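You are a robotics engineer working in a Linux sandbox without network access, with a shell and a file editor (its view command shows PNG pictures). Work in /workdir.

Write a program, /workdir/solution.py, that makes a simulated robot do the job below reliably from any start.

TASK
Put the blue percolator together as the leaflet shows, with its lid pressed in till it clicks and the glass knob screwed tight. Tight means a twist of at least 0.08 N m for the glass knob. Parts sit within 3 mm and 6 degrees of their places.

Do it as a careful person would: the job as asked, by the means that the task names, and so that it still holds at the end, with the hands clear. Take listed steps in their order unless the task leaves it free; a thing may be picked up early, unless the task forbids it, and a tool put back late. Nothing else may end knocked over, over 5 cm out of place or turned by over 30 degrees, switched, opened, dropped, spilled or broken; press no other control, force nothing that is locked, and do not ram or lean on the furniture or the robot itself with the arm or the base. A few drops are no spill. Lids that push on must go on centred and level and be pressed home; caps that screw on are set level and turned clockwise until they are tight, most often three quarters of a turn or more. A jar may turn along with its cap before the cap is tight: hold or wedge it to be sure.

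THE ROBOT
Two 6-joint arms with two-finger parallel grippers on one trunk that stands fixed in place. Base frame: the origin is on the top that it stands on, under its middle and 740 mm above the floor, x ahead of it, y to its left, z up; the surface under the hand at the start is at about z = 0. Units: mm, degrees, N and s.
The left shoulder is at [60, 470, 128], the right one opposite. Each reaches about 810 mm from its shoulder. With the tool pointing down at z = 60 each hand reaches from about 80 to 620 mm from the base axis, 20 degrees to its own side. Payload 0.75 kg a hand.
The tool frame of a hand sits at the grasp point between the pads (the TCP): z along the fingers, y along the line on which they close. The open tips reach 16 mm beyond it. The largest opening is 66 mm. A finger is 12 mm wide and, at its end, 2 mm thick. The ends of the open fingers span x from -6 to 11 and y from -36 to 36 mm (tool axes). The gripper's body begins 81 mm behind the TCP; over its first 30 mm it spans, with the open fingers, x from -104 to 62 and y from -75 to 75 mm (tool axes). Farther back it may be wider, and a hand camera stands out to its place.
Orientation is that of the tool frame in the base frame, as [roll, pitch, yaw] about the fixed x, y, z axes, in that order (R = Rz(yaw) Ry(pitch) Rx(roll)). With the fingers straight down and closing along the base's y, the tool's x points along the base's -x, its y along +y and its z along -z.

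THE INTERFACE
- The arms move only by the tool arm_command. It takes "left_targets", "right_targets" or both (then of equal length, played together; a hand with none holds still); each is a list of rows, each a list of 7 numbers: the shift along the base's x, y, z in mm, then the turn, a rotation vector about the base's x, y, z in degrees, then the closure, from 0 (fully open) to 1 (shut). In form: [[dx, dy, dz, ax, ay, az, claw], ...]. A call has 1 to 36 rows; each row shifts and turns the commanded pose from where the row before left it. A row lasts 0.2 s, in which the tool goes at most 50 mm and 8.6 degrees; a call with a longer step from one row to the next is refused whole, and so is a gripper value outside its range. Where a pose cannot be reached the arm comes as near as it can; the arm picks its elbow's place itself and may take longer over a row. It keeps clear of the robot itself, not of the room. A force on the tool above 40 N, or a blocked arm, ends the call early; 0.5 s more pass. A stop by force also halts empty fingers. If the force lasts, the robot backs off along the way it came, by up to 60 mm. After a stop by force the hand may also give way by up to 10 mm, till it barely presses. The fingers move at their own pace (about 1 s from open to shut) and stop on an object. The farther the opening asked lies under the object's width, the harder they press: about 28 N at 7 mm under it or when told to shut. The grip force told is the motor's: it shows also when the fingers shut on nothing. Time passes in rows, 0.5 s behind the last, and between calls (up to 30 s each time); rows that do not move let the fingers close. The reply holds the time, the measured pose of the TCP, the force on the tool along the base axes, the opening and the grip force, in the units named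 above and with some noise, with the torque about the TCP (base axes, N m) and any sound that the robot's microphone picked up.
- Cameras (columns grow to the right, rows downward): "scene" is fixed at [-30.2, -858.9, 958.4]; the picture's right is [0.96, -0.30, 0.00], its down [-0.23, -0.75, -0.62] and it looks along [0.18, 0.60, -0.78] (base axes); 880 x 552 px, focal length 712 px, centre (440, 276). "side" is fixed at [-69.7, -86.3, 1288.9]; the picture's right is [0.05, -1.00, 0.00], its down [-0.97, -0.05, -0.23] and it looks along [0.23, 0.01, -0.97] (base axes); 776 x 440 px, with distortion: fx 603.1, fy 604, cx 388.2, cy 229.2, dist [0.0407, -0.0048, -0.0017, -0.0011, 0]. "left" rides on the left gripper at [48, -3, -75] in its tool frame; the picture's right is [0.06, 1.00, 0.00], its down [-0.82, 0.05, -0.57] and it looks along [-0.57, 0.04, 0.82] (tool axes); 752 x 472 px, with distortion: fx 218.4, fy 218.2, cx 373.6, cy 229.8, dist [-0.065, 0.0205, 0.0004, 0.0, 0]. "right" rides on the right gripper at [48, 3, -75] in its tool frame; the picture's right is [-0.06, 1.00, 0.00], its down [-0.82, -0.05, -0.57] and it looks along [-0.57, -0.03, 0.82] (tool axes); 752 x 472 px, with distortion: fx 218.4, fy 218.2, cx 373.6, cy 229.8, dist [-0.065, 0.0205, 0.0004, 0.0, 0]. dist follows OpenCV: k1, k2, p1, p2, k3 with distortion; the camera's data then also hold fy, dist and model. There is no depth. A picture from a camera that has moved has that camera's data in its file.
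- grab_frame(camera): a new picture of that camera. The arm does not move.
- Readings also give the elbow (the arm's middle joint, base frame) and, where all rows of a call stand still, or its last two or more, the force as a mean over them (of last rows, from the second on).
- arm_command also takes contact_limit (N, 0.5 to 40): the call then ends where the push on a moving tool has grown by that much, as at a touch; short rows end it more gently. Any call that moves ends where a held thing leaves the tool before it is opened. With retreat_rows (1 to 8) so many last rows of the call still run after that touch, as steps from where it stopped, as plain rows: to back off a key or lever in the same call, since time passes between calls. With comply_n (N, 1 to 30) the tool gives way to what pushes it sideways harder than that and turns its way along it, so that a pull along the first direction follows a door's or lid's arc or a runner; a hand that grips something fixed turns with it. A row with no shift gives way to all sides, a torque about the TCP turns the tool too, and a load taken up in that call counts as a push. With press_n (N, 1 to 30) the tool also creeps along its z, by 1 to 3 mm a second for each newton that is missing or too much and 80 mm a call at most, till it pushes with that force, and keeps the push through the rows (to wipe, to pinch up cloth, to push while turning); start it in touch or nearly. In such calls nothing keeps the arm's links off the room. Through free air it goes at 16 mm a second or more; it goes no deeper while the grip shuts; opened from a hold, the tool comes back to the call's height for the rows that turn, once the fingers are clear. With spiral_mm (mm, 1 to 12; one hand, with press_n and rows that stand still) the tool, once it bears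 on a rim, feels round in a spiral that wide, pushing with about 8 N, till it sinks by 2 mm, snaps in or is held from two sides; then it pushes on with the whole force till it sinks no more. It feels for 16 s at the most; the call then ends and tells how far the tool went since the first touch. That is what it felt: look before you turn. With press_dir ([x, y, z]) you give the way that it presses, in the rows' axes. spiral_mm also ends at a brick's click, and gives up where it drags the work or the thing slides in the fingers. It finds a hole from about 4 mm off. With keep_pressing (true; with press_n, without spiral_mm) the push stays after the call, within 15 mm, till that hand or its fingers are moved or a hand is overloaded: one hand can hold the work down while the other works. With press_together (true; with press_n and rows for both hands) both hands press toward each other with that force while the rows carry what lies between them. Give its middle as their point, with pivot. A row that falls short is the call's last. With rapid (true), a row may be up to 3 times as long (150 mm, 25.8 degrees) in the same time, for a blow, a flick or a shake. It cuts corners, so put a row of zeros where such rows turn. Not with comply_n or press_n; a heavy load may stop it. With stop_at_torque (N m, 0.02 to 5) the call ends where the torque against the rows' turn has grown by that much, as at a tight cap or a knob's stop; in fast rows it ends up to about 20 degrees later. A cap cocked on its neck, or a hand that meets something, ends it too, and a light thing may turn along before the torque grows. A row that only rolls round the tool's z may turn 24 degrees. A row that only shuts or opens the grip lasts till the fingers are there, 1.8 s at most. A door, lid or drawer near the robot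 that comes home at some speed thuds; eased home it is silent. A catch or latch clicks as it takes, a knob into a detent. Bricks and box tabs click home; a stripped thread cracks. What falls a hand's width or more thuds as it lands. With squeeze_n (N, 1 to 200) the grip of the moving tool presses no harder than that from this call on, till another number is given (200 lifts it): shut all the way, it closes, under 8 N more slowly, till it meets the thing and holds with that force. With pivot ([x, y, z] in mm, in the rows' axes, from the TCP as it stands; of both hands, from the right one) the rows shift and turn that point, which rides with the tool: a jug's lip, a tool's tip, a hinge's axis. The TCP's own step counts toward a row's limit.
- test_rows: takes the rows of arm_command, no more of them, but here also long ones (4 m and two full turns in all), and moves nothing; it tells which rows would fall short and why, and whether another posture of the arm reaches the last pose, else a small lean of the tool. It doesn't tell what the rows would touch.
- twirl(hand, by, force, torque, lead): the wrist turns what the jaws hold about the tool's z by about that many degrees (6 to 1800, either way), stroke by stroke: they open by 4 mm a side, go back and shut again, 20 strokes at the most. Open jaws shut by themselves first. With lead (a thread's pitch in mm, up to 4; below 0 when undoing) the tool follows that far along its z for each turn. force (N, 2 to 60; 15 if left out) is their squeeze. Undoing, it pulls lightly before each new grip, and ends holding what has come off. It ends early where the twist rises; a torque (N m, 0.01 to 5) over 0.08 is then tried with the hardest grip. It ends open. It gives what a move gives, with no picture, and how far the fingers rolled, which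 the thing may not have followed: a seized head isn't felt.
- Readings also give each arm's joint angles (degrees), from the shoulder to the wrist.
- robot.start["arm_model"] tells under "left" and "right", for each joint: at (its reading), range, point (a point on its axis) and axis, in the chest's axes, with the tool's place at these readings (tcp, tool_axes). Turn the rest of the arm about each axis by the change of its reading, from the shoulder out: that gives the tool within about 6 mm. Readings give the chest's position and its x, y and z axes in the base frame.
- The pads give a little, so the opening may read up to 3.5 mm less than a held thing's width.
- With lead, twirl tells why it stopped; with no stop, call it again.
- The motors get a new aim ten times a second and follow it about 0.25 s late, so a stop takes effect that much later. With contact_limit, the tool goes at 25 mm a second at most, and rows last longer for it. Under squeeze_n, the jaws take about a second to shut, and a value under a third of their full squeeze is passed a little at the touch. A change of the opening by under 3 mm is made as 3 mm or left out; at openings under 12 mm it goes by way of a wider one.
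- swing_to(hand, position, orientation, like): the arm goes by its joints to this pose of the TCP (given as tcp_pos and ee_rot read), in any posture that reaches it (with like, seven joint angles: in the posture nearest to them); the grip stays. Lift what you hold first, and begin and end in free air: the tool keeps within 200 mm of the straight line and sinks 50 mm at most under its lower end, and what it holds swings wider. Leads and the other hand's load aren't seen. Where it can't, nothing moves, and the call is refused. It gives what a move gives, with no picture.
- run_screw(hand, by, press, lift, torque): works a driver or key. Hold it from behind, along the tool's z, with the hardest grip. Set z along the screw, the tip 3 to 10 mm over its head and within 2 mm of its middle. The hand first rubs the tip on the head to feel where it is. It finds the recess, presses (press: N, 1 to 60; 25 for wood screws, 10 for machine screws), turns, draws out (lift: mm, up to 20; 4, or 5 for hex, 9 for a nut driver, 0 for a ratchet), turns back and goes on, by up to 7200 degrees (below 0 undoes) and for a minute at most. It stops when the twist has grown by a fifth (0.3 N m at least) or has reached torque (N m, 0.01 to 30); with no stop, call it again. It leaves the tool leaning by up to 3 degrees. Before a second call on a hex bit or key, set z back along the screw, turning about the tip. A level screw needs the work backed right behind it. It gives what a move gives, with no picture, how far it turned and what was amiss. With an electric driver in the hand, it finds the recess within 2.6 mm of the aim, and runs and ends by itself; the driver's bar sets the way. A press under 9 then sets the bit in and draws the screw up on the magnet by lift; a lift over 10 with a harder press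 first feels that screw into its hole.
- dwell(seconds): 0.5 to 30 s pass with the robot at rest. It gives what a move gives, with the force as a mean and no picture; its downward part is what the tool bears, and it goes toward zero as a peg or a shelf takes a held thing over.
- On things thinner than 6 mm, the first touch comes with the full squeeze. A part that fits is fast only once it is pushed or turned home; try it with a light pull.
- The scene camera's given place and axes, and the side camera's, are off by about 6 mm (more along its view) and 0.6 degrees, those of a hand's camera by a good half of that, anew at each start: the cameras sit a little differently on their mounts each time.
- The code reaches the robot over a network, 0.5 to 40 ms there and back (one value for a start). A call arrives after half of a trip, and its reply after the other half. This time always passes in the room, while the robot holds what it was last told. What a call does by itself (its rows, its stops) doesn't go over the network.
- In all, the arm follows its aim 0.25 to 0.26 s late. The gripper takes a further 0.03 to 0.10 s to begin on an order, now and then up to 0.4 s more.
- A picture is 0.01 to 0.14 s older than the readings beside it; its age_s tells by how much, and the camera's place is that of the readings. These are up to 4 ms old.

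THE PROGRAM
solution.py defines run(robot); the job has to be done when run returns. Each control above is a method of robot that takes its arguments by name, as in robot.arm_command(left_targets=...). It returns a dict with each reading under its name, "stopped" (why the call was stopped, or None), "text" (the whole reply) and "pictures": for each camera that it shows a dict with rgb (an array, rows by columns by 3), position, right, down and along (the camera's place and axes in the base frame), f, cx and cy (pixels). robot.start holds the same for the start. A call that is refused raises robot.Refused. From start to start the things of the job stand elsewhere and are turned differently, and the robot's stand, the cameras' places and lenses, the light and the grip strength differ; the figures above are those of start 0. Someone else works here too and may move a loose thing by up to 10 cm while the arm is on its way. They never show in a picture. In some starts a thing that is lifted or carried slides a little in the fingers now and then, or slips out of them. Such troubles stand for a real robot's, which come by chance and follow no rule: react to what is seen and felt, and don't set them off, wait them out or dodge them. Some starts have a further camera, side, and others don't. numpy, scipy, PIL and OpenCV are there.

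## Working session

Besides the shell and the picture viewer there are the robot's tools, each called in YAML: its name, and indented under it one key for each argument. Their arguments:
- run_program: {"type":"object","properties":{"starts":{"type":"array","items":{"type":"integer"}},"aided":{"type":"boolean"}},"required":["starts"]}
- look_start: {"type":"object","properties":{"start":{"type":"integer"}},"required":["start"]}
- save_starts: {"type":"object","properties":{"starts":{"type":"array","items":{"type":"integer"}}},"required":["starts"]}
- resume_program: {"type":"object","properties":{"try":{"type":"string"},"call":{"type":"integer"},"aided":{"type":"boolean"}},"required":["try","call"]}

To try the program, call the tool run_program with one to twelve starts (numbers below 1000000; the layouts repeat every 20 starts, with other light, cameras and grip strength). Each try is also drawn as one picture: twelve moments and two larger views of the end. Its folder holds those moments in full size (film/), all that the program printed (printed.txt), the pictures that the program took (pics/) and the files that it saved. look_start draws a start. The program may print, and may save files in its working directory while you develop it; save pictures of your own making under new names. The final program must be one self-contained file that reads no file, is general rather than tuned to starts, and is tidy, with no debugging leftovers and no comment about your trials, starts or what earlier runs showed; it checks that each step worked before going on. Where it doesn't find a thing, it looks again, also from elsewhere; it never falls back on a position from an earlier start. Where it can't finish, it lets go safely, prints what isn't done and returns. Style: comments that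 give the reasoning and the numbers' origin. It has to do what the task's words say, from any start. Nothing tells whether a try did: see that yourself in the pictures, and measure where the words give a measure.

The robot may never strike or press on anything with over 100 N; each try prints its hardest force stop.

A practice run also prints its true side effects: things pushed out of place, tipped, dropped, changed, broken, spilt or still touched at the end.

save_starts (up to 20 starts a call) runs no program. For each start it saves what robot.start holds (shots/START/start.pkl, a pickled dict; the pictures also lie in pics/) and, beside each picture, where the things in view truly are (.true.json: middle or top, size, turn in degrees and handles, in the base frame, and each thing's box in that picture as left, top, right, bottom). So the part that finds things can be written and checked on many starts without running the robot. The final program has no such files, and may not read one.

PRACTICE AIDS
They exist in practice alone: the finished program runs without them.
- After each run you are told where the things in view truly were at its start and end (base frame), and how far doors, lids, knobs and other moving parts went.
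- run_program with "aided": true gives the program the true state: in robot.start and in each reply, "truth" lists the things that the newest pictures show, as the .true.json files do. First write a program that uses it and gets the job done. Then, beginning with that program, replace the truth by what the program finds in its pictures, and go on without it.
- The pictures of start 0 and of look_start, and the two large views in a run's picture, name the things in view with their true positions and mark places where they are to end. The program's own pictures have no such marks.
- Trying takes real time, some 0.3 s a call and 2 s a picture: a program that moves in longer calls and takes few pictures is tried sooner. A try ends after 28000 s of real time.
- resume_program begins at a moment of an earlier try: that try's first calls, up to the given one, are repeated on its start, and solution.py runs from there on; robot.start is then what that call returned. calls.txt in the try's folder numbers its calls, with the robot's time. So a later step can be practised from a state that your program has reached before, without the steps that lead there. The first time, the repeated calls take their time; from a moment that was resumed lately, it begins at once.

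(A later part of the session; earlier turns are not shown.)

```bash
cd /workdir && cat src/e_find.py
```

```text
# ---------------------------------------------------------------- finding the things

# Seen from above, each part is a disc that is less yellow than the wooden top. Its radius and
# height, and the range of the blue and the green tint that `tint` gives on it.
DISCS = {"pot": (44, 135, (0.4, 9), (-9, 9)), "lid": (44, 11, (0.4, 1.25), (-9, 9)),
         "knob": (12, 15, (0.06, 0.5), (0.03, 0.14)), "stem": (21, 6, (0.0, 0.5), (-9, 0.035)),
         "plate": (27, 8, (0.0, 0.5), (-9, 0.035)), "basket": (27, 44, (0.0, 0.5), (-9, 0.035))}
LYING, PERCHED = np.array([4, 4, 1, 2, 2, 4.0]), np.array([5, 5, 6, 6, 6, 2.0])  # doubts about a fallen part
LIKELY, SURE = 0.44, 0.55  # scores of `locate`: what clutter stays under, and what ends the search at once
STANDING = np.array([1, 1, 0.05, 0.02, 0.02, 0.01])  # the doubt about a part that stands on the top
# Doubts about a held part from one look to the next, tool frame: it may have crept, sunk or slewed in the fingers.
CREPT = np.array([0.4, 0.05, 0.4, 0.3, 0.8, 0.0])
SUNK = np.array([0.4, 0.05, 8.0, 0.3, 0.8, 0.0])
SLEWED = np.array([3.0, 0.3, 4.0, 2.0, 7.0, 0.0])


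def plane(xs, ys, z):
    return np.stack(np.broadcast_arrays(xs, ys[:, None], z), -1)


def read_off(shot, image, points):
    """The image at these points (camera frame, rows by columns), nan where they don't show."""
    pixels = shot.pixels(points)
    return np.where(sample(shot.free, pixels, cv2.INTER_NEAREST) > 0, sample(image, pixels), np.nan)


def mean_of(values, axis=None):
    """The mean of what isn't nan; 0 if all is."""
    return np.nansum(values, axis) / np.maximum(np.isfinite(values).sum(axis), 1)


def tint(world, shot):
    """Notes how much bluer than the wood each pixel is, and how much greener than a grey of that tint.

    Both are logarithms of ratios to red, which shading leaves as they are.
    """
    logs = np.log(cv2.GaussianBlur(shot.rgb.astype(np.float32), (0, 0), 1.0) + 6)
    blue, green = logs[..., 2] - logs[..., 0], logs[..., 1] - logs[..., 0]
    top = carried(world.seen_from(shot), plane(np.arange(-100, 500, 10.0), np.arange(-650, 480, 10.0), 0.0))
    # Things may cover half of the top in a picture, but all are bluer than the wood.
    blue, green = (t - np.nanpercentile(np.append(read_off(shot, t, top), t.mean()), 35) for t in (blue, green))
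    shot.blue, shot.green = blue, green - 0.38 * blue


def right_colour(shot, name, T):
    """Whether a part at T (camera frame) has its colour, as far as it shows."""
    radius, height, *ranges = DISCS[name]
    points = carried(T, [[k * radius * way(a) + height * UP for a in range(0, 360, 20)] for k in (0.76, 0.92)])
    values = [read_off(shot, image, points) for image in (shot.blue, shot.green)]
    return np.isfinite(values[0]).sum() < 6 or all(low < np.nanmedian(v) < high
                                                   for v, (low, high) in zip(values, ranges))


def blobs(world, shot, name):
    """The likeliest places of a part, going by the colour of its disc against the wood round it."""
    radius, height = DISCS[name][:2]
    T, cell = world.seen_from(shot), radius / 6
    eye = inverse(T)[:3, 3]
    if eye[2] < height + 30:
        return []
    # Out to 60 degrees from straight down; beyond that the discs are too flat to tell.
    span = np.arange(-1.7, 1.7, cell / (eye[2] - height)) * (eye[2] - height)
    grid = plane(eye[0] + span, eye[1] + span, height)
    enamel = name in ("pot", "lid")
    values = read_off(shot, shot.blue if enamel else np.minimum(shot.blue, 0.25), carried(T, grid))
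    seen = np.isfinite(values).astype(np.float32)
    values = np.nan_to_num(values).astype(np.float32)

    def mean(outer, inner=-1.0):
        r = np.hypot(*np.mgrid[-7:8, -7:8])
        kernel = ((r > inner) & (r < outer)).astype(np.float32)
        share, total = (cv2.filter2D(image, -1, kernel / kernel.sum()) for image in (seen, values))
        return np.where(share > 0.6, total / np.maximum(share, 0.1), np.nan)
    patch = mean(1.5)
    ring = np.sort([np.roll(patch, np.round(10 * way(a)[:2]).astype(int), (0, 1))
                    for a in range(0, 360, 30)], axis=0)
    # The fifth bluest of 12 patches: the part's own body may cover a few, a larger thing covers more.
    around = np.take_along_axis(ring, np.maximum(np.isfinite(ring).sum(0) * 2 // 3 - 1, 0)[None], 0)[0]
    score = np.nan_to_num(mean(5.1) - around)
    if name == "pot":  # with the basket in it, it is a blue ring round a grey middle
        score = np.fmax(score, mean(6.4, 4.3) - mean(3.5))
    peaks = (score == cv2.dilate(score, np.ones((11, 11)))) & (score > (0.3 if enamel else 0.04))
    peaks &= enamel | (around < 0.13)
    places = grid[peaks][np.argsort(-score[peaks])] * [1, 1, 0]
    # What seems to lie behind the leaflet is a picture on it.
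    places = places[Room(world, but=SHAPES).clearance(np.linspace(places + height * UP, eye, 20)).min(0) > 0]
    return [p for p in places if right_colour(shot, name, T @ pose(p))][:6]


def hollowness(shot, name, T):
    """From -1 to 1: the plate's flat top is lit evenly all round, the basket's inside is not."""
    points = carried(T, [[r * way(a) + DISCS[name][1] * UP for a in range(0, 360, 15)] for r in range(15, 24, 2)])
    light = np.median(2 * np.log(read_off(shot, shot.image[..., 0].copy(), points)), axis=0)
    # The spread is about 0.08 on the plate and 0.29 in the basket.
    return np.clip((np.nanstd(light) - 0.15) / 0.06, -1, 1) if np.isfinite(light).sum() > 8 else 0.0


def sightings(world, shot, name):
    """Fits of a part standing on the top, each with its `place` and a `merit` that is above 0 if it is likely."""
    T, found = world.seen_from(shot), []
    axes = np.kron(np.eye(2), T[:3, :3])
    spread = axes @ np.diag([4.0, 4.0, 6.0, 2.5, 2.5, 0.01]) ** 2 @ axes.T
    for place in blobs(world, shot, name):
        fit = Match(shot, SHAPES[name], T @ pose(place), np.zeros(6), spread, world.unhidden(shot, name))
        fit.place = (inverse(T) @ fit.pose)[:3, 3] * [1, 1, 0]
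        # Clutter reaches a share of about 0.35, more for the knob's short outline.
        fit.merit = (fit.share - {"basket": 0.3, "knob": 0.4}.get(name, 0.36)) * fit.whole
        taken = any(norm(world.where(n)[:2, 3] - fit.place[:2]) < SHAPES[n].radius + 10
                    for n in world.anchor if n != name and not world.holder[n])
        if fit.merit > 0 and fit.whole > 0.55 and not taken and right_colour(shot, name, fit.pose):
            if {"basket": "plate", "plate": "basket"}.get(name) in set(SHAPES) - set(world.anchor):
                # From above, the outlines of these two are nearly alike.
                fit.merit *= hollowness(shot, name, fit.pose) * (1 if name == "basket" else -1)
            found.append(fit)
    return found


def identify(world, shots, name):
    """Finds a part that stands anywhere on the top, and enters it in the filter. False if it isn't seen."""
    fits = [fit for shot in shots for fit in sightings(world, shot, name)]
    # Views agree within about 50 mm before the arms' errors are learnt.
    support = [fit.merit + sum(f.merit for f in fits if f.shot is not fit.shot and norm(f.place - fit.place) < 50)
               for fit in fits]
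    likely = [(total + fit.merit, fit) for total, fit in zip(support, fits) if total > 0.05 and fit.merit > 0]
    if not likely:
        return False
    best = max(likely, key=lambda entry: entry[0])[1]
    world.put(name, pose(best.place), STANDING * [30, 30, 1, 1, 1, 1])
    world.accept(world.match(best.shot, name, best.pose))
    # The shots that showed the part by themselves come first: they leave the others less to search.
    merits = {id(f.shot): f.merit for f in fits if norm(f.place - best.place) < 50}
    for shot in sorted(shots, key=lambda s: -merits.get(id(s), 0)):
        if shot is not best.shot:
            confirm(world, shot, name)
    return True


def confirm(world, shot, name):
    """Whether a shot shows the part where the filter allows it to be; if so, the filter learns from it."""
    if world.on[name] == "lid":  # in its socket, the glass knob shows too little of its outline to be measured
        return False
    found = world.match(shot, name)
    if found.count < 22:
        return False
    # Clutter reaches a share of about 0.3; more the shorter the piece of outline and the wider the search.
    # The knob's faint outline is spared that, as its green tint tells it from clutter.
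    wide = 0.0 if world.holder[name] or name == "knob" else np.clip(0.015 * (found.reach - 3), 0, 0.15)
    if found.share < 0.3 + wide + (0.03 if found.whole > 0.6 else 10 / found.count):
        return False
    # For six degrees of freedom, a surprise over 17 is rarer than 1 in 100: the part may have shifted.
    if found.surprise > 17 and not world.holder[name] and found.share > 0.5:
        world.doubt(world.together(name), [8, 8, 0, 0, 0, 0])
        found = world.match(shot, name, found.pose)
    if found.surprise > 30:
        return False
    if name in ("lid", "knob") and not world.holder[name] and world.where(name)[2, 3] < 60:
        if not right_colour(shot, name, found.pose):
            return False
    world.accept(found)
    return True


def confirm_held(world, shot, name):
    """Like confirm, for a held part. That it has slid is believed only if it explains the shot clearly better."""
    def merit(doubt, handicap):
        guess = copy.deepcopy(world)
        guess.doubt([name], doubt)
        found = guess.match(shot, name)
        return found.share - found.surprise / 40 - handicap
    likeliest, _ = max([(CREPT, 0.0), (SUNK, 0.11), (SLEWED, 0.15)], key=lambda entry: merit(*entry))
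    for doubt in (likeliest, SLEWED):
        world.doubt([name], doubt)
        if confirm(world, shot, name):
            return True
    return False


def strays(world, shots):
    """Places where something unknown lies on the top: they are bluer than the wood in every shot."""
    room, grid = Room(world), plane(np.arange(-160, 630, 3.0), np.arange(-800, 660, 3.0), 14.0)
    tints = np.array([read_off(shot, shot.blue, carried(world.seen_from(shot), grid)) for shot in shots])
    # The shots agree only to a few millimetres, and the stem is thin.
    wider = np.array([cv2.dilate(np.nan_to_num(t, nan=-1.0), np.ones((3, 3))) for t in tints])
    least = np.where(np.isnan(tints), 9, wider).min(0).astype(np.float32)
    rise = cv2.morphologyEx(least, cv2.MORPH_TOPHAT, np.ones((41, 41)))  # drops all that is wider than the lid
    odd = (rise > 0.06) & (np.isfinite(tints).sum(0) > 1) & (room.clearance(grid - 11 * UP) > 8)
    _, _, stats, middles = cv2.connectedComponentsWithStats(odd.astype(np.uint8))
    cells = [(round(row), round(column)) for area, (column, row) in zip(9 * stats[1:, 4], middles[1:])
             if 250 < area < 12000]
    # A place that known things hide from every shot has their colour.
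    eyes = [inverse(world.seen_from(shot))[:3, 3] for shot in shots]
    return [grid[cell] * [1, 1, 0] for cell in cells
            if any(np.isfinite(t[cell]) and room.clearance(np.linspace(grid[cell], eye, 40)).min() > 0
                   for t, eye in zip(tints, eyes))]


def suspects(world, shots, name):
    """The places that are worth a close look for a fallen part.

    One is the pot's mouth, but not for the knob: in outline, the lid's socket is too much like it.
    """
    standing = [fit.place for shot in shots for fit in sightings(world, shot, name) if fit.merit > 0.05]
    mouth = carried(world.where("pot"), SHAPES["pot"].height * UP)
    return standing + strays(world, shots) + [mouth] * (name != "knob")


def close_views(room, side, name, place):
    """Up to three poses of the tool that show a part at this place: from the left, behind and the right."""
    size, bearing = SHAPES[name].size, heading_of(place - SHOULDER[side])
    R, hand = downward(bearing), hand_points(OPEN)
    # The camera's offsets for each millimetre of its height keep the part clear of the fingers in the picture.
    for back, left in ((0.1, 0.6), (0.45, 0.0), (0.1, -0.6)):
        for up in size + np.arange(115, 300, 30):
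            eye = place + up * UP + (up - size / 2) * (left * way(bearing + 90) - back * way(bearing))
            tool = reachable(side, pose(eye - R @ CAMERA, R), 15)
            if in_bounds(tool, hand) and room.around([tool], hand)[0] > 25 and tool[2, 3] > place[2] + size + 25:
                yield tool
                break


def poses_on_top(name, place):
    """The ways in which a part can lie at about this place."""
    shape, poses = SHAPES[name], []
    for lean in RESTS[name]:
        if lean % 180:
            ways = [(heading, along * way(heading)) for heading in range(0, 360, 10)
                    for along in np.linspace(-1, 1, int(shape.height / 18)) * (shape.height - 30) / 2.5]
        else:
            ways = [(0, offset) for offset in plane(*[np.arange(-12.0, 13, 6)] * 2, 0.0).reshape(-1, 3)]
        for heading, offset in ways:
            T = pose(R=turn(lean * way(heading + 90)))
            poses.append(shifted(T, *place + offset - shape.middle(T) * [1, 1, 0] - shape.span(T)[0] * UP))
    return poses


def poses_on_pot(name, mouth):
    """The ways in which a part can end on the pot: in its seat, or about the mouth, leaning inward or outward."""
    poses, leans = [pose([*mouth[:2], GRIPS[name].seat])], (-50, -30, -12, 0, 12, 30, 50)
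    for heading, off, lean in itertools.product(range(0, 360, 20), (6, 18, 30, 42), leans):
        poses.append(pose(mouth + off * way(heading) - abs(lean) / 10 * UP, turn(lean * way(heading + 90))))
    return poses


def locate(world, shots, name, place):
    """The score and the pose of the part's best fit about this place, by the share of its outline in the shots."""
    shape, scored, best = SHAPES[name], [], (0.0, None)
    poses, doubt = (poses_on_pot(name, place), PERCHED) if place[2] > 0 else (poses_on_top(name, place), LYING)
    nudges = np.random.default_rng(0).normal(size=(300, 6)) * doubt
    views = [(shot, world.seen_from(shot), cv2.GaussianBlur(shot.edges, (0, 0), 1.5), world.unhidden(shot, name))
             for shot in shots]
    for T in poses:
        total, count = np.zeros(len(nudges)), 40  # as if that many points had no edge: little outline says little
        for shot, C, field, in_view in views:
            outline = project(shot, shape, C @ T, in_view)
            if len(outline[0]):
                total += agreement(field, *outline, nudges @ np.kron(np.eye(2), C[:3, :3]).T).sum(1)
                count += len(outline[0])
        scored.append((total.max() / count, round(lean_of(T)), nudged(T, nudges[total.argmax()])))
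    scored.sort(key=lambda entry: (entry[1], -entry[0]))
    for _, alike in itertools.groupby(scored, key=lambda entry: entry[1]):
        for _, _, T in list(alike)[:4]:
            guess, fits = copy.deepcopy(world), []
            guess.put(name, T, 0.6 * doubt)
            for shot in shots:
                fits.append(guess.match(shot, name))
                guess.accept(fits[-1])
            share = sum(f.worth * f.count for f in fits if f.count) / (20 + sum(f.count for f in fits))
            share += 0.1 * (name == "stem")  # when it lies, its polished flanks mirror the wood
            if share > best[0]:
                best = (share, guess.where(name))
    return best


def find_leaflet(world, shots):
    """The leaflet's pose: its foot is a 420 mm line with bare wood before it and beyond its ends."""
    xs, ys = np.arange(-100, 900, 8.0), np.arange(-1000, 1000, 8.0)
    grid = plane(xs, ys, 0.0)
    paper = mean_of(np.array([np.clip(read_off(s, s.blue, carried(world.seen_from(s), grid)) / 0.08 - 1, 0, 1)
                              for s in shots]), 0).astype(np.float32)
    best, offsets = (0.55, None), plane(*[np.arange(-280, 281, 8.0)] * 2, 0.0)
    for yaw in range(-135, -44, 3):
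        along, behind = abs(offsets @ way(yaw)), offsets @ way(yaw + 90)
        inside = (along < 205) & (behind > 0) & (behind < 35)
        before = (along < 205) & (behind < 0) & (behind > -35)
        beyond = (abs(along - 245) < 25) & (abs(behind) < 15)
        kernel = inside / inside.sum() - before / before.sum() - 0.6 * beyond / beyond.sum()
        score = cv2.filter2D(paper, -1, kernel) * (abs(xs - 420) < 240)
        row, column = np.unravel_index(score.argmax(), score.shape)
        if score[row, column] > best[0]:
            best = (score[row, column], pose(grid[row, column] + 96 * way(yaw + 90), turn([0, 0, yaw])))
    return best[1]


def find_handle(world, shots):
    """The heading of the pot's handle: it and the spout opposite are darker than the wood beside them."""
    # Points (r, z) on the middle lines of the handle and, with r below 0, of the spout.
    line = np.array([(70, 115), (82, 114), (92, 103), (92, 88), (92, 72), (92, 56), (84, 38), (70, 36),
                     (-68, 57), (-74, 72), (-76, 88), (-77, 104), (-84, 117), (-91, 127)], float)
    headings = np.arange(0, 360, 3)
    points = np.array([line[:, :1] * way(h) + line[:, 1:] * UP for h in headings])
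    darkness = []
    for shot in shots:
        T = world.seen_from(shot, "pot")
        eye, flat = inverse(T)[:3, 3], points.reshape(-1, 3)
        covered = SHAPES["pot"].hides(flat, eye, 3) | SHAPES["pot"].hides(flat, 2 * flat - eye, 3)
        red = np.log(read_off(shot, shot.image[..., 0].copy(), carried(T, points)))
        red[covered.reshape(red.shape)] = np.nan
        darkness.append(np.clip(np.minimum(np.roll(red, 4, 0), np.roll(red, -4, 0)) - red, 0, 0.3))
    return float(headings[np.nansum(darkness, axis=(0, 2)).argmax()])
```

```bash
cd /workdir && cat src/b_vision.py src/c_arm.py
```

```text
# ---------------------------------------------------------------- pictures

def camera_pose(picture):
    axes = np.array([picture["right"], picture["down"], picture["along"]], float).T
    return pose(picture["position"], nearest_rotation(axes))


def edge_field(image, floor):
    """Edge strength (0 to 1) and direction at each pixel, as the cosine and sine of twice its angle.

    Doubling the angle makes light-to-dark and dark-to-light alike, which polished metal needs,
    and lets clutter average to nothing. Slopes under floor count little.
    """
    gx = cv2.Sobel(image, cv2.CV_32F, 1, 0, scale=1 / 8)
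    gy = cv2.Sobel(image, cv2.CV_32F, 0, 1, scale=1 / 8)
    xx, yy, xy = (cv2.transform(g, np.ones((1, 3))) for g in (gx * gx, gy * gy, gx * gy))
    scale = floor**2 + cv2.dilate(xx + yy, np.ones((3, 3)))
    return cv2.merge([(xx - yy) / scale, 2 * xy / scale])


def sample(image, pixels, how=cv2.INTER_LINEAR):
    return cv2.remap(image, np.asarray(pixels, np.float32), None, how)


class Shot:
    """A picture of a hand camera, with the arm's joint angles and the fingers' gap."""

    def __init__(self, picture, side, mount, gap):
        self.side, self.mount, self.gap = side, mount, gap
        self.rgb = np.asarray(picture["rgb"])[..., :3]
        self.focus = np.array([picture["f"], picture.get("fy", picture["f"])], float)
        self.middle = np.array([picture["cx"], picture["cy"]], float)
        self.lens = np.array(picture.get("dist", np.zeros(5)), float)
        self.joints = joints_for(side, camera_pose(picture) @ inverse(mount))
        # The root evens out the grain between the pot's dark inside and the bright table.
        self.image = cv2.GaussianBlur(np.sqrt(self.rgb.astype(np.float32) + 4), (0, 0), 0.6)
        slopes = norm(self.image[:170:3, 2::3] - self.image[:170:3, :-2:3], axis=2) / 2
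        self.floor = max(0.1, 2.5 * float(np.median(slopes)))
        self.edges = edge_field(self.image, self.floor)
        self.free = np.ones(self.rgb.shape[:2], np.uint8)

    def pixels(self, points):
        """Where points of the camera's frame show; those behind it land outside the picture."""
        x, y = (points[..., i] / np.maximum(points[..., 2], 1e-3) for i in (0, 1))
        k1, k2, p1, p2, k3 = self.lens
        r = np.minimum(x * x + y * y, 6.0)
        gain = 1 + r * (k1 + r * (k2 + r * k3))
        bent = [x * gain + 2 * p1 * x * y + p2 * (r + 2 * x * x),
                y * gain + 2 * p2 * x * y + p1 * (r + 2 * y * y)]
        return np.clip(np.stack(bent, -1) * self.focus + self.middle, -3000, 3000)

    def cover(self, corners, margin=3):
        """Marks the picture of a convex body (corners in the camera's frame) as of no use."""
        a, b = np.triu_indices(len(corners), 1)
        points = np.linspace(corners[a], corners[b], 12).reshape(-1, 3)
        points = points[points[:, 2] > 0.3 * norm(points[:, :2], axis=1)]
        if len(points) > 2:
            hull = cv2.convexHull(np.round(self.pixels(points)).astype(np.int32))
            cv2.fillConvexPoly(self.free, hull, 0)
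            cv2.polylines(self.free, [hull], True, 0, 2 * margin)

    def is_free(self, pixels):
        return sample(self.free, pixels.reshape(-1, 1, 2), cv2.INTER_NEAREST).ravel() > 0


def project(shot, shape, T, in_view):
    """The outline of a part at T (camera frame): its pixels, their normals, and how they move with a nudge."""
    points, tangents = shape.outline(inverse(T)[:3, 3])
    points, tangents = carried(T, points), tangents @ T[:3, :3].T
    pixels = shot.pixels(points)
    keep = in_view(points, pixels)
    points, tangents, pixels = points[keep], tangents[keep], pixels[keep]
    slope = np.stack([shot.pixels(points + d) - pixels for d in 0.01 * np.eye(3)], -1) / 0.01
    along = np.einsum("nij,nj->ni", slope, tangents)
    normals = along[:, ::-1] * [-1, 1] / np.maximum(norm(along, axis=1), 1e-9)[:, None]
    levers = np.stack([np.cross(axis, points - T[:3, 3]) for axis in np.radians(np.eye(3))], -1)
    return pixels, normals, np.concatenate([slope, slope @ levers], -1)


def agreement(field, pixels, normals, slope, nudges):
    """For each nudge and each point of an outline, how well the edge field runs along it."""
    values = sample(field, pixels + (nudges @ slope.reshape(-1, 6).T).reshape(len(nudges), -1, 2))
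    return values[..., 0] * (normals[:, 0] ** 2 - normals[:, 1] ** 2) + values[..., 1] * 2 * normals.prod(1)


class Match:
    """An outline fitted to a picture.

    The part is expected at `seen_at` (camera frame) nudged by `mean`, with covariance `spread`.
    The result is the nudge `shift`, its covariance `cov`, the `share` of the outline that
    lies on an edge of the picture, the `count` of outline points that were in view, and
    the `reach` in pixels over which it had to be sought.
    """

    def __init__(self, shot, shape, seen_at, mean, spread, in_view, start=None):
        self.shot, self.shape, self.seen_at, self.in_view = shot, shape, seen_at, in_view
        self.mean, self.spread, self.firmness = mean, spread, np.linalg.inv(spread)
        self.shift, self.cov, self.share, self.count, self.worth = mean, spread, 0.0, 0, -np.inf
        self.surprise, self.reach = 0.0, 0.0
        for shift in self.search() if start is None else [start]:
            self.refine(shift)

    @property
    def pose(self):
        return nudged(self.seen_at, self.shift)

    @property
    def whole(self):
        """How much of the outline was in view."""
        return self.count / max(len(self.shape.outline(inverse(self.pose)[:3, 3])[0]), 1)

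    def project(self, shift):
        return project(self.shot, self.shape, nudged(self.seen_at, shift), self.in_view)

    def search(self):
        """Starts for refine: random nudges, in narrowing rounds on ever sharper edge fields."""
        pixels, _, slope = self.project(self.mean)
        if len(pixels) < 12:
            return []
        root = np.linalg.cholesky(self.spread)
        reach = self.reach = np.sqrt(((slope @ root) ** 2).sum((1, 2)).mean())
        dice = np.random.default_rng(0)
        starts, width = [self.mean], 1.4
        while reach * width > 0.8:
            blur = max(0.6, reach * width / 9)
            field = cv2.GaussianBlur(self.shot.edges, (0, 0), blur)
            found = []
            for start in starts:
                pixels, normals, moves = self.project(start)
                if len(pixels) < 12:
                    continue
                steps = dice.normal(size=(2400 // len(starts), 6)) @ root.T * width
                steps[0] = 0
                off = start + steps - self.mean
                discount = np.minimum(((off @ self.firmness) * off).sum(1) / 150, 0.5)
                scores = agreement(field, pixels, normals, moves, steps).mean(1) * (1 - discount)
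                found += [(scores[k], start + steps[k]) for k in np.argsort(-scores)[:30]]
            # Rival starts are kept apart, since a rim's inner edge also fits its outer one.
            starts = []
            for _, shift in sorted(found, key=lambda f: -f[0]):
                if len(starts) < 4 and all(np.sqrt(((slope @ (shift - s)) ** 2).sum(1).mean()) > 2.5 * blur
                                           for s in starts):
                    starts.append(shift)
            width /= 2.5
            if not starts:
                break
        return starts

    def offsets(self, pixels, normals, window):
        """Along each normal, the offset of the likeliest edge in the window, and its weight."""
        steps = np.arange(-window - 1.5, window + 1.6, 0.5)
        lines = pixels[:, None] + steps[:, None] * normals[:, None]
        tangents = 0.8 * normals[:, None, ::-1] * [-1, 1]
        values = sum(sample(self.shot.image, lines + k * tangents, cv2.INTER_CUBIC) for k in (-1, 0, 1)) / 3
        rise = norm(values[:, 2:] - values[:, :-2], axis=2)
        left, mid, right = rise[:, :-2], rise[:, 1:-1], rise[:, 2:]
        place = steps[2:-2] + 0.25 * (left - right) / np.minimum(left - 2 * mid + right, -1e-6)
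        strength = mid**2 / (mid**2 + (2 * self.shot.floor) ** 2) * ((mid > left) & (mid >= right))
        best = (strength * np.exp(-np.minimum((place / window) ** 2, 20) * 1.5)).argmax(1)
        rows = np.arange(len(pixels))
        return np.clip(place[rows, best], -9, 9), strength[rows, best]

    def refine(self, shift):
        """Robust least squares on the edges' offsets; keeps the result if it is the best so far."""
        for window in (3.0, 2.0, 2.0, 1.5, 1.5, 1.5):
            pixels, normals, slope = self.project(shift)
            if len(pixels) < 12:
                return
            offsets, strength = self.offsets(pixels, normals, window)
            rows = np.einsum("ni,nij->nj", normals, slope)
            # Neighbours on an edge err alike, so all count as 25 free points good to 0.3 px.
            weight = strength / (1 + (3.5 * offsets / window) ** 2) * min(1, 25 / len(pixels)) / 0.3**2
            cov = np.linalg.inv(self.firmness + (rows.T * weight) @ rows)
            shift = shift + cov @ (rows.T @ (weight * offsets) - self.firmness @ (shift - self.mean))
        aligned = agreement(self.shot.edges, pixels, normals, slope, np.zeros((1, 6)))[0]
        share = float(np.mean(np.exp(-(offsets / 0.9) ** 2) * np.clip(aligned / 0.6, 0, 1) * (strength > 0)))
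        surprise = float((shift - self.mean) @ self.firmness @ (shift - self.mean))
        if share - surprise / 250 > self.worth:
            self.shift, self.cov, self.share, self.count = shift, cov, share, len(pixels)
            self.surprise, self.worth = surprise, share - surprise / 250


def edge_bias(shape, T):
    """The covariance of the nudge by which blur and glare shift a whole outline alike, by half a pixel.

    That misleads most about the distance of a small, far part, which only its size tells; as that
    error is alike from look to look, it counts double.
    """
    middle = shape.middle(T)
    far = norm(middle)
    ray, size = middle / far, max(shape.radius, shape.height / 2)
    slip = 0.5 * far / 218  # in mm at the part; 218 px is the focal length
    cov = np.diag([slip] * 3 + [np.degrees(slip / size)] * 3) ** 2
    cov[:3, :3] += np.outer(ray, ray) * (2 * slip * far / size) ** 2
    lever = np.eye(6)
    lever[:3, 3:] = np.radians(np.cross(np.eye(3), T[:3, 3] - middle).T)
    return lever @ cov @ lever.T


# ---------------------------------------------------------------- what the robot believes

class World:
    """One Kalman filter over both arms' errors and the poses of the parts.

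    A part's six numbers nudge its `anchor`: a pose in the base frame, or in the tool frame
    of its `holder`.
    """

    def __init__(self):
        sizes = {"left": len(ARM_ERRORS), "right": len(ARM_ERRORS), **dict.fromkeys(SHAPES, 6)}
        ends = np.cumsum(list(sizes.values()))
        self.slots = {name: np.arange(end - sizes[name], end) for name, end in zip(sizes, ends)}
        self.leaflet, self.handles = None, range(0, 360, 20)
        self.unlearn()

    def unlearn(self):
        self.P = np.diag(np.r_[ARM_ERRORS, ARM_ERRORS, np.ones(6 * len(SHAPES))] ** 2)
        self.x = np.zeros(len(self.P))
        self.anchor, self.holder, self.on = {}, {}, {}

    def put(self, name, T, sd, holder=None, on=None):
        """Starts a part's estimate anew at T; if it is on another part, it shares that one's errors."""
        slot = self.slots[name]
        self.x[slot], self.P[slot], self.P[:, slot] = 0, 0, 0
        if on:
            self.P[slot] = self.P[self.slots[on]]
            self.P[:, slot] = self.P[:, self.slots[on]]
        self.P[slot, slot] += np.square(sd)
        self.anchor[name], self.holder[name], self.on[name] = T, holder, on

    def doubt(self, names, sd):
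        """Widens the estimate of parts that may have moved together."""
        for a, b in itertools.product(names, repeat=2):
            self.P[self.slots[a], self.slots[b]] += np.square(sd)

    def together(self, name):
        """The parts that move along with this one: the pot and what sits in it are one lot."""
        lot = [n for n in self.anchor if n == "pot" or self.on[n]]
        return lot if name in lot else [name]

    def forget(self, name):
        self.anchor.pop(name, None)
        self.holder.pop(name, None)

    def where(self, name, x=None):
        """A part's pose, in the tool frame if it is held."""
        return nudged(self.anchor[name], (self.x if x is None else x)[self.slots[name]])

    def true_tool(self, side, read):
        return tool_at(side, joints_for(side, read), self.x[self.slots[side]])

    def reading_for(self, side, tool):
        """What the arm reads when its tool truly is at this pose."""
        read = tool
        for _ in range(4):
            read = nudged(read, gap_between(self.true_tool(side, read), tool))
        return read

    def seen_from(self, shot, name=None, x=None):
        """A part's pose in the camera's frame; "tool" gives the tool's, no name the base's."""
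        x = self.x if x is None else x
        errors = x[self.slots[shot.side]]
        T = inverse(nudged(shot.mount, errors[MOUNT]))
        if name == "tool":
            return T
        if self.holder.get(name) != shot.side:
            T = T @ inverse(tool_at(shot.side, shot.joints, errors))
        return T if name is None else T @ self.where(name, x)

    def mask_fingers(self, shot):
        shot.free[:] = 1
        shot.free[:4] = shot.free[:, :4] = shot.free[:, -4:] = 0
        shot.free[405:] = 0  # the gripper's body fills the rows below
        for hull in Fingers(shot.gap).hulls():
            shot.cover(carried(self.seen_from(shot, "tool"), hull))

    def unhidden(self, shot, name):
        """A test of points (camera frame) for being hidden by the fingers or by another part."""
        others = [(SHAPES[n], inverse(self.seen_from(shot, n))) for n in self.anchor
                  if n != name and self.holder[n] in (None, shot.side)]

        def in_view(points, pixels):
            keep = shot.is_free(pixels) if len(points) else np.zeros(0, bool)
            for shape, T in others:
                near = carried(T, points)
                # Only a part whose bounding ball some ray meets is worth the full test.
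                ray = (near - T[:3, 3]) / norm(points, axis=1)[:, None]
                miss = norm(np.cross(ray, UP * shape.height / 2 - T[:3, 3]), axis=1)
                if (miss < np.hypot(shape.radius, shape.height / 2) + 2).any():
                    keep &= ~(shape.hides(near, T[:3, 3], 1.0) | shape.hides(near, T[:3, 3], -1.0))
            return keep
        return in_view

    def match(self, shot, name, last=None):
        """Fits a part ("tool": the fingers) to a shot, from the pose `last` if one is known.

        Nothing is learnt until `accept`.
        """
        if name == "tool":
            shape, in_view = Fingers(shot.gap), lambda points, pixels: np.ones(len(points), bool)
        else:
            shape, in_view = SHAPES[name], self.unhidden(shot, name)
        used = np.r_[self.slots[shot.side], self.slots.get(name, [])].astype(int)
        # The readings' own noise and what the error model leaves over, as a nudge of the camera.
        noise = np.diag([0.03] * 3 + [0.01] * 3 if name == "tool" or self.holder[name]
                        else [0.18] * 3 + [0.05] * 3) ** 2
        x, reach = self.x, 0.0
        for _ in range(3):
            T = self.seen_from(shot, name, x)
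            A = np.zeros((6, len(x)))
            for i in used:
                A[:, i] = gap_between(T, self.seen_from(shot, name, x + 0.01 * (np.arange(len(x)) == i))) / 0.01
            lever = np.eye(6)
            lever[:3, 3:] = np.radians(np.cross(np.eye(3), T[:3, 3]).T)
            spread = A @ self.P @ A.T + lever @ noise @ lever.T + (0 if name == "tool" else edge_bias(shape, T))
            found = Match(shot, shape, T, A @ (self.x - x), spread, in_view,
                          None if last is None else gap_between(T, last))
            gain = self.P @ A.T @ found.firmness
            x = self.x + gain @ (found.shift - found.mean)
            last, reach = found.pose, max(reach, found.reach)
            # The error model is linear only over small corrections: after a large one, once more.
            if found.count == 0 or (norm(found.shift[:3]) < 3 and norm(found.shift[3:]) < 1):
                break
        found.x, found.P, found.reach = x, self.P - gain @ (spread - found.cov) @ gain.T, reach
        return found

    def accept(self, found):
        self.x, self.P = found.x, (found.P + found.P.T) / 2


# ---------------------------------------------------------------- moving an arm

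OPEN = 66.0
STIFFNESS = 1.7  # N for each millimetre that the aim lies below what the tool bears on


class Arm:
    """Moves one tool to true poses, making up for the arm's errors and for its joints' friction.

    The rows move the `aim`; when the tool comes from above, it trails the aim by `lead`.
    `drag` is the upward force that friction alone shows while the tool sinks.
    """

    def __init__(self, robot, side, world):
        self.robot, self.side, self.world = robot, side, world
        self.mounts = [inverse(read_pose(robot.start, side)) @ camera_pose(robot.start["pictures"][side])]
        self.clicked, self.knocks = False, 0
        self.take(robot.start)
        self.aim, self.lead, self.drag = self.read, np.zeros(6), 0.0
        self.claw, self.opening, self.width = max(0.0, 1 - self.gap / OPEN), OPEN, 0.0

    def take(self, reply):
        self.read, self.gap = read_pose(reply, self.side), reply[self.side + "_finger_gap"]
        self.force, self.torque = reply[self.side + "_ft_force"][2], reply[self.side + "_wrist_torque"][2]
        self.clicked |= any(word in str(reply.get("heard")) for word in ("snap", "click"))

    @property
    def tool(self):
        """The tool's true pose, as far as it is known."""
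        return self.world.true_tool(self.side, self.read)

    def send(self, aims):
        """Takes the aim through these poses, in rows just inside their limits."""
        rows, aims = [], [reachable(self.side, aim, 2.5) for aim in aims]
        for last, this in zip([self.aim] + aims, aims):
            step = gap_between(last, this)
            count = int(max(norm(step[:3]) / 45, norm(step[3:]) / 8.4)) + 1
            rows += [[*map(float, step / count), float(self.claw)]] * count
        for first in range(0, len(rows), 36):
            reply = self.robot.arm_command(**{self.side + "_targets": rows[first:first + 36]})
            self.take(reply)
            if reply["stopped"] or "out of reach" in reply["text"]:
                self.aim = self.read  # the robot then counts on from where it got to
                self.knocks += "force" in str(reply["stopped"])
                raise Setback("the %s arm stopped: %s" % (self.side, reply["stopped"] or "out of reach"))
        self.aim = aims[-1]

    def grip(self, gap):
        self.claw = 1 - min(gap, OPEN) / OPEN
        self.send([self.aim] * 3)

    def close(self):
        """Shuts the fingers on a part with the full squeeze, and notes their gap before and after."""
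        self.opening = self.gap
        self.grip(0)
        self.width = self.gap

    @property
    def emptied(self):
        return self.gap < max(self.width - 5, self.width / 2)

    def follow(self, tools):
        """A long move through these true poses, the last of which lies below the one before."""
        self.send([nudged(self.world.reading_for(self.side, T), self.lead) for T in tools])
        self.lead += 0.5 * (gap_between(self.read, self.aim) - self.lead)

    def move(self, tools):
        """A short move, counted from where the aim is: friction may leave it short, but never too long."""
        self.send([nudged(self.aim, gap_between(self.read, self.world.reading_for(self.side, T))) for T in tools])

    def rise(self, height):
        """Straight up; a second push makes up for what turning the friction round took."""
        goal = shifted(self.tool, z=height)
        for _ in range(3):
            left = goal[2, 3] - self.tool[2, 3]
            if left > 4:
                self.move([shifted(goal, z=-z) for z in np.linspace(left, 0, int(left / 15) + 2)[1:]])

    def miss(self, goal, point):
        """From where this point of the tool is to where it should be."""
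        return carried(goal, point) - carried(self.tool, point)

    def push_aim(self, shift, twist, point):
        """Shifts the aim, and turns it about this point of the tool."""
        lever = self.aim[:3, :3] @ point
        self.send([nudged(self.aim, np.r_[shift + lever - turn(twist) @ lever, twist])])

    def sideways(self, miss, within):
        """The correction of a level miss. Outward and across, different joints stick, so each is
        left alone once it is near enough, and else gets at least 0.5 mm, to get through the backlash."""
        out = way(joints_for(self.side, self.read)[0])
        parts = [(axis, miss @ axis) for axis in (out, np.cross(UP, out))]
        return sum((axis * np.sign(m) * np.clip(0.8 * abs(m), 0.5, 6) for axis, m in parts if abs(m) > within),
                   np.zeros(3))

    def approach(self, goal, point, within):
        """Sinks through free air to the goal, which shows the drag, and there corrects until this
        point of the tool is near its place and the tool's lean is right."""
        self.drag, tries = 3.0, 0
        # The joints stick and then jump by up to a millimetre, so trying for long gains nothing.
        while tries < 10:
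            miss, twist = self.miss(goal, point), gap_between(self.tool, goal)[3:]
            shift = self.sideways(miss, within) + UP * max(0.8 * miss[2], -4) * (not -1.5 < miss[2] < 2.5)
            twist *= 0.8 * (abs(twist) > [0.9, 0.9, 3])
            if not shift.any() and not twist.any():
                return
            self.push_aim(shift, twist, point)
            self.drag = max(self.drag, self.force)
            tries += 0.3 if norm(miss) > 4 else 1
        if norm(self.miss(goal, point)[:2]) > within + 2 or abs(self.miss(goal, point)[2]) > 5:
            raise Setback("the %s hand doesn't get to its place" % self.side)

    def lower(self, goal, point, step, within, force=4.5, until=lambda: False):
        """Sinks toward the goal in steps, staying over it. False if something bore this force first."""
        waited, travel = 0, 40 - self.miss(goal, point)[2]
        while (left := -self.miss(goal, point)[2]) > 0.7 and not until():
            miss = self.miss(goal, point)
            waited = waited + 1 if norm(miss[:2]) > 2 * within + 0.2 and waited < 4 else 0
            sink = 0.0 if waited else min(step, max(0.8 * left, 1.0))
            self.push_aim(self.sideways(miss, within) - UP * sink, np.zeros(3), point)
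            travel -= sink
            # Readings over 40 N would stop the arm.
            if self.force > min(self.drag + force, 36) or travel < 0:
                return False
            if left + self.miss(goal, point)[2] > 0.8 * step:  # it sank freely: the drag follows the posture
                self.drag += np.clip(self.force - self.drag, -0.2, 0.5)
        return True

    def jiggle(self):
        """Circles by a little more than the joints' backlash, so that a part caught on an edge slips off it."""
        self.send([shifted(self.aim, *2.5 * way(a)) for a in range(0, 361, 60)] + [self.aim])

    def ease(self):
        """Takes back the push, so that the hand doesn't drop when the fingers open."""
        self.send([shifted(self.aim, z=max(0.0, self.force - self.drag) / STIFFNESS)])

    def shoot(self):
        """A picture of the hand's camera, taken at rest."""
        self.send([self.aim])
        picture = self.robot.grab_frame(camera=self.side)["pictures"][self.side]
        # Where the readings put the camera on the tool is noisy by 0.1 mm; the mean is not.
        self.mounts.append(inverse(self.read) @ camera_pose(picture))
        mean = np.mean(self.mounts, axis=0)
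        return Shot(picture, self.side, pose(mean[:3, 3], nearest_rotation(mean[:3, :3])), self.gap)
```

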